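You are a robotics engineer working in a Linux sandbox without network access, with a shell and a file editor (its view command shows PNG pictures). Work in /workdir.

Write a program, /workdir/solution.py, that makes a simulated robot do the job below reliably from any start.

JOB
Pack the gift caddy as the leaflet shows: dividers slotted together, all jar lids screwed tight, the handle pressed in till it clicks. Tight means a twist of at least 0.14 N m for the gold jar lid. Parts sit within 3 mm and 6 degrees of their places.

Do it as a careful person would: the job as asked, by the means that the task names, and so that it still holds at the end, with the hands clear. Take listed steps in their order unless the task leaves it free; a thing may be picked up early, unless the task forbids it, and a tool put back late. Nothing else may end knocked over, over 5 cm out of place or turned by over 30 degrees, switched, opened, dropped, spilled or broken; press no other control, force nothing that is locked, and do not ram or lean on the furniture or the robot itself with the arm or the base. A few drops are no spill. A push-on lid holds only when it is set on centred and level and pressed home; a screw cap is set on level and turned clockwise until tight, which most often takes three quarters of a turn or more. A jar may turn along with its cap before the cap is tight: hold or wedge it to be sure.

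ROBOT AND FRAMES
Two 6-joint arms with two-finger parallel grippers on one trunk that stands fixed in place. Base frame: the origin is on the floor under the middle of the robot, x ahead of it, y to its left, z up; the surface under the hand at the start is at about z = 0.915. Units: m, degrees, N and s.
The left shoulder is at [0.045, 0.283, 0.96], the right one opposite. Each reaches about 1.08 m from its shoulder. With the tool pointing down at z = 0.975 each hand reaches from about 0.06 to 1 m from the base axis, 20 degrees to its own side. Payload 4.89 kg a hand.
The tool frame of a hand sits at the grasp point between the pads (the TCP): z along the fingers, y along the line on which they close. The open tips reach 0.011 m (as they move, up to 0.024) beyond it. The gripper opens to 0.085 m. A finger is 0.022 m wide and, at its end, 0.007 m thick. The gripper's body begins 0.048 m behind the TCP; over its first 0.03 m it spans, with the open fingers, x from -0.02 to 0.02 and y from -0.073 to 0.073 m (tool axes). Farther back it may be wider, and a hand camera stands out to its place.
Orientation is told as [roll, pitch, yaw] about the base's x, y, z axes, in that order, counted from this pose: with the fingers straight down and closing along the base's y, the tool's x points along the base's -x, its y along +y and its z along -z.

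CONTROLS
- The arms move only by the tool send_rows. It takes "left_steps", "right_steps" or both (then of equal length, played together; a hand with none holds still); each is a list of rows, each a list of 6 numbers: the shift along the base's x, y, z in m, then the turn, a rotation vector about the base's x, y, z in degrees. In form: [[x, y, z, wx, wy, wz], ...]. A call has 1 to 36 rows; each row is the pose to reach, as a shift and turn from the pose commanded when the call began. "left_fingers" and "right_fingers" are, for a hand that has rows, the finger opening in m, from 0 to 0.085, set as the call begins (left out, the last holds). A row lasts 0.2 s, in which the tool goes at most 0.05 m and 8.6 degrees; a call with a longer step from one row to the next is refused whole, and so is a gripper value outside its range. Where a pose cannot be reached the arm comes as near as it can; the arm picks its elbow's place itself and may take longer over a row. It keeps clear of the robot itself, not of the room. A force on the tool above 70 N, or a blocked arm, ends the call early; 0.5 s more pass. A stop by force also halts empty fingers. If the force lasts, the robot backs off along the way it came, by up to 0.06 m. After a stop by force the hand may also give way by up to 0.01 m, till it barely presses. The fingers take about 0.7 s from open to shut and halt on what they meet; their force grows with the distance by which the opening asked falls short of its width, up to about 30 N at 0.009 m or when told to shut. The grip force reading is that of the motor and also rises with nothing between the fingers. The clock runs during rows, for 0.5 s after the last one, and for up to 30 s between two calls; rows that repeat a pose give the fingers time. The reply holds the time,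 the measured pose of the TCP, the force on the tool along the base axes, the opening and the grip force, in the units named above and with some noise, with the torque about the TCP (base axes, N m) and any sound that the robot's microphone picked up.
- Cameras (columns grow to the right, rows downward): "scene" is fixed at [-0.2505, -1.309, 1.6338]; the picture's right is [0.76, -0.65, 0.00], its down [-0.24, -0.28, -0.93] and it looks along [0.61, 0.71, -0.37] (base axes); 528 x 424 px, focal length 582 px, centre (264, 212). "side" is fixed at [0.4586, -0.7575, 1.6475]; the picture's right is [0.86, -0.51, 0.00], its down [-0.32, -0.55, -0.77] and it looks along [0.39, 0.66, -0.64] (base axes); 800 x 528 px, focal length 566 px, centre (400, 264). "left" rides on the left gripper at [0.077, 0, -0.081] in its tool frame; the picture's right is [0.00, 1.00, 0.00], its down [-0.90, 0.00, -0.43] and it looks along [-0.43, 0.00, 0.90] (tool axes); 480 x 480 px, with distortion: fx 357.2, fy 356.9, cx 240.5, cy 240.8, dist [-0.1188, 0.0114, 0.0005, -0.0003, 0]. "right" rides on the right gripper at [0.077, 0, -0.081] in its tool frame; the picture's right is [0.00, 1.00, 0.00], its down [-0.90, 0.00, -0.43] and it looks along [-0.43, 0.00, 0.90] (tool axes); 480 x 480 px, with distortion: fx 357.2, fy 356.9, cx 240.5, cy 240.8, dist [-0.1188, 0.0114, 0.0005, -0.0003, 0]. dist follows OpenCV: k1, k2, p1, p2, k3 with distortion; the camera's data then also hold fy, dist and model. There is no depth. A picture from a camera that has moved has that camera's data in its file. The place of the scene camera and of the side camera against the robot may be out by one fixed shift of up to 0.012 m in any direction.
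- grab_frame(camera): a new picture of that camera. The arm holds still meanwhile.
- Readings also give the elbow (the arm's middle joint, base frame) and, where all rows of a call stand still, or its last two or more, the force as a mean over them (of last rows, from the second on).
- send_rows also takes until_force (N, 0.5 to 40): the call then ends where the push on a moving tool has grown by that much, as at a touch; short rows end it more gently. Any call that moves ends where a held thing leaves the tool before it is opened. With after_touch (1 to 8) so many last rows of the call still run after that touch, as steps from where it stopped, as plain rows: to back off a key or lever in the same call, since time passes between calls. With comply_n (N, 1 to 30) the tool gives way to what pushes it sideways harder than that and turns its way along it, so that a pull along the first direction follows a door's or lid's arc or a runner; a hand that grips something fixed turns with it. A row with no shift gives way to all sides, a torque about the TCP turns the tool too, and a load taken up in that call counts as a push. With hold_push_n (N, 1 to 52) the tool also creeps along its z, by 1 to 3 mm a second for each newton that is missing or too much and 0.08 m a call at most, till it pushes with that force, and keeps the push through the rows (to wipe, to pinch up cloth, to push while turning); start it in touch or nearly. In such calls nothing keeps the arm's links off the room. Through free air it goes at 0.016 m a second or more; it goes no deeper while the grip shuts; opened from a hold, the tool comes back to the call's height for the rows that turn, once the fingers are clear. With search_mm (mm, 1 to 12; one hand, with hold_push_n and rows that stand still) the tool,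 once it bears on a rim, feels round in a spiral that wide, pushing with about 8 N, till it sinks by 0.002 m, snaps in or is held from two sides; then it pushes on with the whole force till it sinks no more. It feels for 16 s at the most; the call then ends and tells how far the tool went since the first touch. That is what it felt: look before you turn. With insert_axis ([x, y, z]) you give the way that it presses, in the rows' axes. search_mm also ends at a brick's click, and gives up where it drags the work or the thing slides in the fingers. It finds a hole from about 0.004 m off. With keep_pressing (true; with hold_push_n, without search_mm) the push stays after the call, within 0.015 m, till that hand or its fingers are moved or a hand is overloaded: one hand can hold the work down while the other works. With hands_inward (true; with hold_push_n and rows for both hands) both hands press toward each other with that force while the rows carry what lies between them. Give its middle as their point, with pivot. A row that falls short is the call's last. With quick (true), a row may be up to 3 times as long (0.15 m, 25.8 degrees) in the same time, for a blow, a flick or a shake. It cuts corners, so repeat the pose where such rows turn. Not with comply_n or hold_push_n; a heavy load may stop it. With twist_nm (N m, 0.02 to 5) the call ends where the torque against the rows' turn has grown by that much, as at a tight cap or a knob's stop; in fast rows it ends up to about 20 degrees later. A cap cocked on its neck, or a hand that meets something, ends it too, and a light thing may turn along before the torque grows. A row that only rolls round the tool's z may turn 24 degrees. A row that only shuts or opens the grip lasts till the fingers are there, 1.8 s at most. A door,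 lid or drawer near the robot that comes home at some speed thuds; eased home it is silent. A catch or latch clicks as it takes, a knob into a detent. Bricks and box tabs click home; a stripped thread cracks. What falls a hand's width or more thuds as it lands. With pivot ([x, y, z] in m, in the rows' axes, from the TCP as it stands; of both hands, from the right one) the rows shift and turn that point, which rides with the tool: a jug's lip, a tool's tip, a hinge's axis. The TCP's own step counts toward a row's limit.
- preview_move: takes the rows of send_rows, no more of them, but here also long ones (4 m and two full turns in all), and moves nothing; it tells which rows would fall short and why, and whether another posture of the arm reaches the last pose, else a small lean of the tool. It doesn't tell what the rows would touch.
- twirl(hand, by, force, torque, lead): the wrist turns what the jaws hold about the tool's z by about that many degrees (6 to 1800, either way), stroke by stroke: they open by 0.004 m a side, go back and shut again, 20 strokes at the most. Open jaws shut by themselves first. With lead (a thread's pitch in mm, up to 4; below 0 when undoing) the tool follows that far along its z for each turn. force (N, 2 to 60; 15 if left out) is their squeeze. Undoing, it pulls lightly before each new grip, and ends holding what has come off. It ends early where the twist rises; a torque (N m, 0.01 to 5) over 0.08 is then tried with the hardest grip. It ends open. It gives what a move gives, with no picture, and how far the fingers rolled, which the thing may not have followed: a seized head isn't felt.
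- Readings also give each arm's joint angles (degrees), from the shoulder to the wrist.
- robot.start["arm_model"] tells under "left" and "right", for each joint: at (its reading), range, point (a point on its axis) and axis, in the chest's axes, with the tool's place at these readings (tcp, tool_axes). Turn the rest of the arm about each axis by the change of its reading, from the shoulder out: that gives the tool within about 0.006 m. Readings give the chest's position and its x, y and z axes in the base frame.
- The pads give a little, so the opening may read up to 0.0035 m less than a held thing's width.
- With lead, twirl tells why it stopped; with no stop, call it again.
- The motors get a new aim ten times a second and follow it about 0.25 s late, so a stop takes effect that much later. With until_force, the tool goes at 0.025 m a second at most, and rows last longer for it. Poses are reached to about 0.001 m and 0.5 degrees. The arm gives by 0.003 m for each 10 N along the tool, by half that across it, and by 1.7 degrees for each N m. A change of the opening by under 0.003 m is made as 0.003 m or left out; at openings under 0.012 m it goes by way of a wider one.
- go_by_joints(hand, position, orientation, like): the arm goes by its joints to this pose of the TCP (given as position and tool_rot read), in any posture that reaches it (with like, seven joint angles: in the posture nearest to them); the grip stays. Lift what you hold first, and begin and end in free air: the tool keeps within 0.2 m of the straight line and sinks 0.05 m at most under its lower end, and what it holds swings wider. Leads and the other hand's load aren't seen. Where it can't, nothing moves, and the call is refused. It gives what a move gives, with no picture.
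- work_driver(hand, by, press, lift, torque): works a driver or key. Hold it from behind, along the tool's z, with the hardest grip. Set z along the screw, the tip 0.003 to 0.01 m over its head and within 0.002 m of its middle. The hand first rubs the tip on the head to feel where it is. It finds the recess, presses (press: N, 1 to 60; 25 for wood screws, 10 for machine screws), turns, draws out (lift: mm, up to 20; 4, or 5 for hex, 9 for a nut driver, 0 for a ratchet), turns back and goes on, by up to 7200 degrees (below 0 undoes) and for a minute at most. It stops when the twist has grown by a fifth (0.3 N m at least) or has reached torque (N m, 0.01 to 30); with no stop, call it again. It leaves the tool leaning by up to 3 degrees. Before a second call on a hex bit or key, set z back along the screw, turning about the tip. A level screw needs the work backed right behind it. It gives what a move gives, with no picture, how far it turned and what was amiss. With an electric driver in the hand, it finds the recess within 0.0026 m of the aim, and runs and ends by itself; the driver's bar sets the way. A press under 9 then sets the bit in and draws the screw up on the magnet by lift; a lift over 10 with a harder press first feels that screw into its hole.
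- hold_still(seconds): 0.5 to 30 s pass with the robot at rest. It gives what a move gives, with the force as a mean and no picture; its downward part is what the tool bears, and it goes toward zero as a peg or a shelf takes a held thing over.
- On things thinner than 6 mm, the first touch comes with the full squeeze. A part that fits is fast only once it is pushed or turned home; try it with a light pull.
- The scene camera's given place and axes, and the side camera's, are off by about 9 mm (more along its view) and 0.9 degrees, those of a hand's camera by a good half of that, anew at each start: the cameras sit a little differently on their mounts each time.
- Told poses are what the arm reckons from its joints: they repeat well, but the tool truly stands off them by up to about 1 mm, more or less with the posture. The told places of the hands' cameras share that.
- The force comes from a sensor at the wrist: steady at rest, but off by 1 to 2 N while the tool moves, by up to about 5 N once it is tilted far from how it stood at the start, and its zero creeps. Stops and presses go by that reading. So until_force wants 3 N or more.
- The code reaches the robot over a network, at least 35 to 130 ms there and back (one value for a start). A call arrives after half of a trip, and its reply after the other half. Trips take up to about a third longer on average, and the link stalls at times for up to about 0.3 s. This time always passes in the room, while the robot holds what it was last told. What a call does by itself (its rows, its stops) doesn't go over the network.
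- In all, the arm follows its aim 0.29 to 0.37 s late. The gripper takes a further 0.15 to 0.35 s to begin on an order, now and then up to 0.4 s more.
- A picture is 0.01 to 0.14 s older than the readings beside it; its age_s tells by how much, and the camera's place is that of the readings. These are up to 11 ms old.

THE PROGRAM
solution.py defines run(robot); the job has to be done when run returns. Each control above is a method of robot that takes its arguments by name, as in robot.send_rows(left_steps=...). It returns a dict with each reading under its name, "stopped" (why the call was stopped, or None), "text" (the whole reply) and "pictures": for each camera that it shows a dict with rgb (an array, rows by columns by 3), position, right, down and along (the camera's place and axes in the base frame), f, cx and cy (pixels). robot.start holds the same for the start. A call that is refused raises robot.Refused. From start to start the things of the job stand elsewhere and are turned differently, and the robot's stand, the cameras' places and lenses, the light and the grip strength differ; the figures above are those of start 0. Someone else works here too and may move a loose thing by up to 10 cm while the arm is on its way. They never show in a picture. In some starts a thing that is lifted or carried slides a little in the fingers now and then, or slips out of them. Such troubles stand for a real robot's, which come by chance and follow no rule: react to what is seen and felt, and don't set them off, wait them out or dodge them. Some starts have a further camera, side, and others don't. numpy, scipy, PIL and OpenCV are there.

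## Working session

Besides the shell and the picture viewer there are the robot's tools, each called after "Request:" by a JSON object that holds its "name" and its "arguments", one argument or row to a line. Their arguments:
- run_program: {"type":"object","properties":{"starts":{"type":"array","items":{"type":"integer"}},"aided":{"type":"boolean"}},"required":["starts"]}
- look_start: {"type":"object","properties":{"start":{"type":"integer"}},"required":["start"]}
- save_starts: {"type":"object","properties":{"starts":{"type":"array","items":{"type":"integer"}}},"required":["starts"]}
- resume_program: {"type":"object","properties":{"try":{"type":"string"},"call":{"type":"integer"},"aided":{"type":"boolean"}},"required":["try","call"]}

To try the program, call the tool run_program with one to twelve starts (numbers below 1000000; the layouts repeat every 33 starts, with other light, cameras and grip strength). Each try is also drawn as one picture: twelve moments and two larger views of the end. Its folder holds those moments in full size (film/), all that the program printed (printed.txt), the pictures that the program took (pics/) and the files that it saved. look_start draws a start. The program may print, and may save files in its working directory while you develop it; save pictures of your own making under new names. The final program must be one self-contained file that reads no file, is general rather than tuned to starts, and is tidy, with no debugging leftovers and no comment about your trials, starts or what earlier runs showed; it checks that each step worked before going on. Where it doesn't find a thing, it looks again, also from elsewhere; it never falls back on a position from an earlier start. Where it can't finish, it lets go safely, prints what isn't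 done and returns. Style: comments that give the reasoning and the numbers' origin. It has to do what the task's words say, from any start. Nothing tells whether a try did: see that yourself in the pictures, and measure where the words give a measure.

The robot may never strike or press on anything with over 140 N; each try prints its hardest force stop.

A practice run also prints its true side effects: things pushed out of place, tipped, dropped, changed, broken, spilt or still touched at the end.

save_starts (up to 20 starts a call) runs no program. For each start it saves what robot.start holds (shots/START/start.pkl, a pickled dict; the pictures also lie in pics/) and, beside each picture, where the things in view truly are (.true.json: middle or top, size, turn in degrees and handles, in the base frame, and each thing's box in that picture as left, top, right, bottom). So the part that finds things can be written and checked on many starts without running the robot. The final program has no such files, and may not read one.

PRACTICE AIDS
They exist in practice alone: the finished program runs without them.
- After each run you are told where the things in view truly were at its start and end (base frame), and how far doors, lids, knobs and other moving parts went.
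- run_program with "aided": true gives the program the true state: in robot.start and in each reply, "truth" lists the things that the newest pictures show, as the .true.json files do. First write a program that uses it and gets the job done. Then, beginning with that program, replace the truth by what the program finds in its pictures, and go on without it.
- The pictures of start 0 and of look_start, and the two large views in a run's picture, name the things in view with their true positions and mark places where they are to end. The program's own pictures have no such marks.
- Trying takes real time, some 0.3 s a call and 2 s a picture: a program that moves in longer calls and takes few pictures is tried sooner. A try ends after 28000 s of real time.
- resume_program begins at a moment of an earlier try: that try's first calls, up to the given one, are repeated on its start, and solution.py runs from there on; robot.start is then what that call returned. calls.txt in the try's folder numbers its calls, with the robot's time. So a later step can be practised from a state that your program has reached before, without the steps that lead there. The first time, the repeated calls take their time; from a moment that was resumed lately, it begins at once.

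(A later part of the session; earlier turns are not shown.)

View /workdir/tmp/a.png

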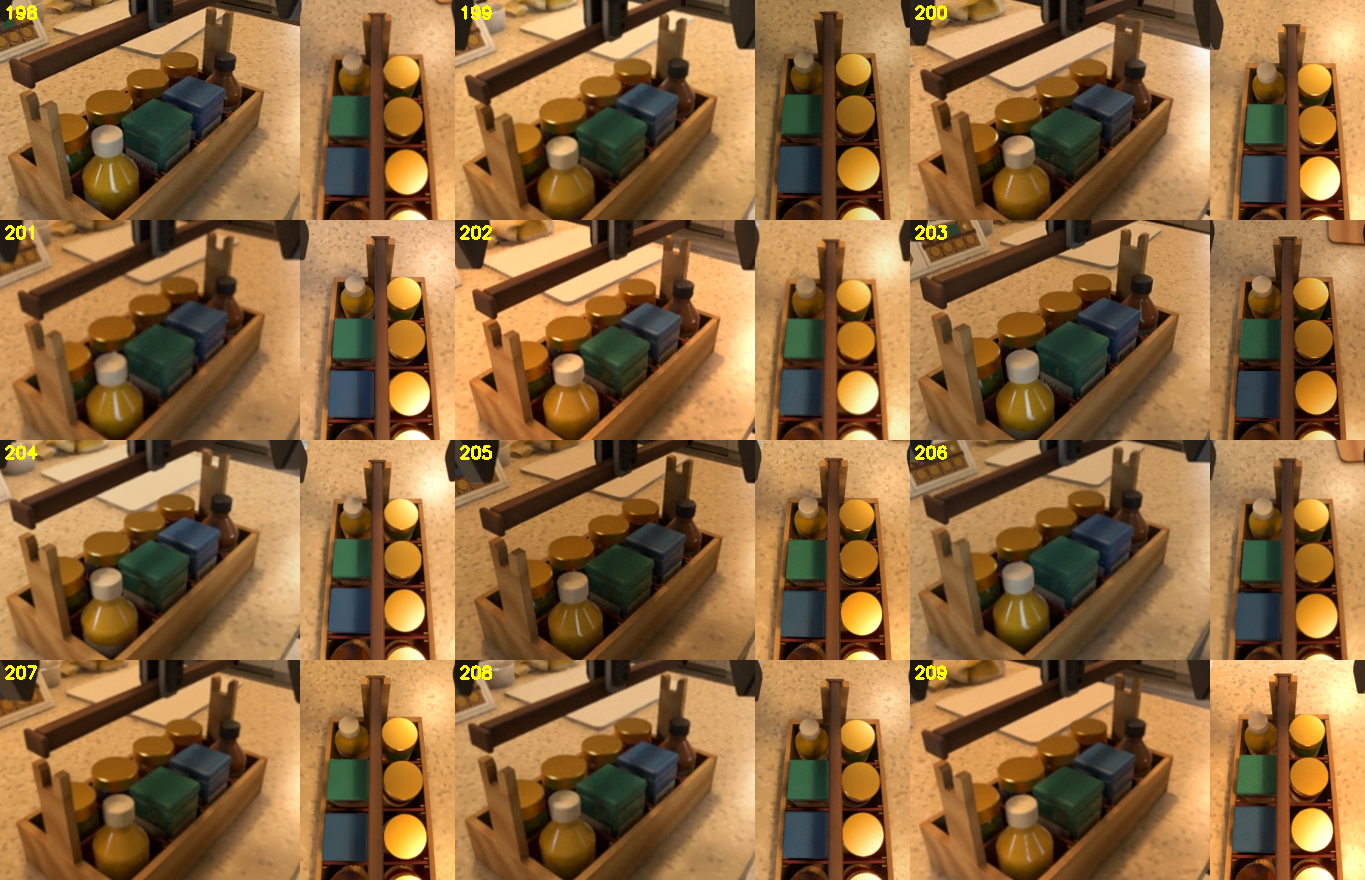

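View /workdir/tmp/b.png

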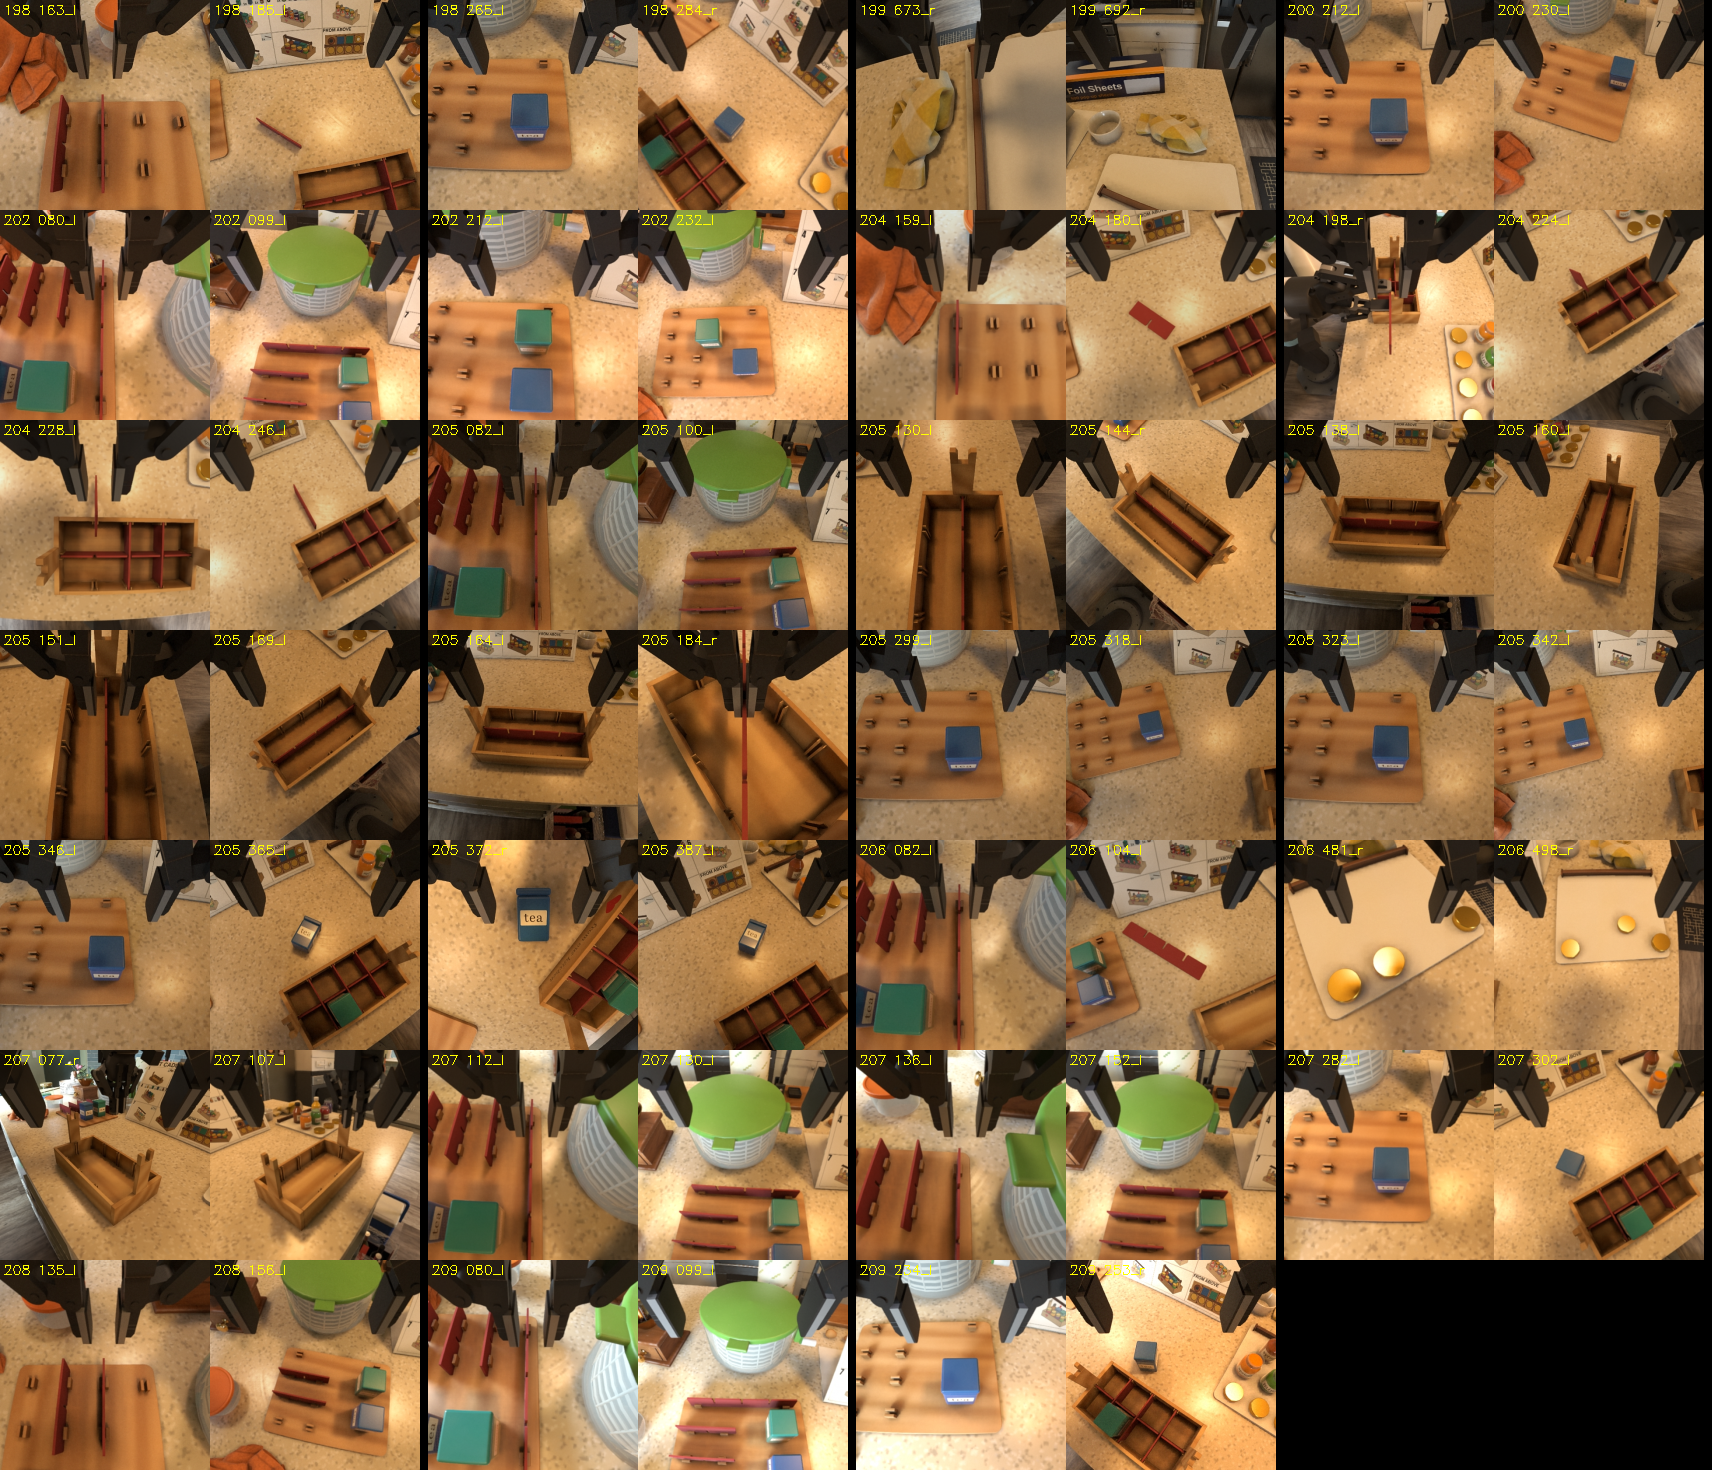

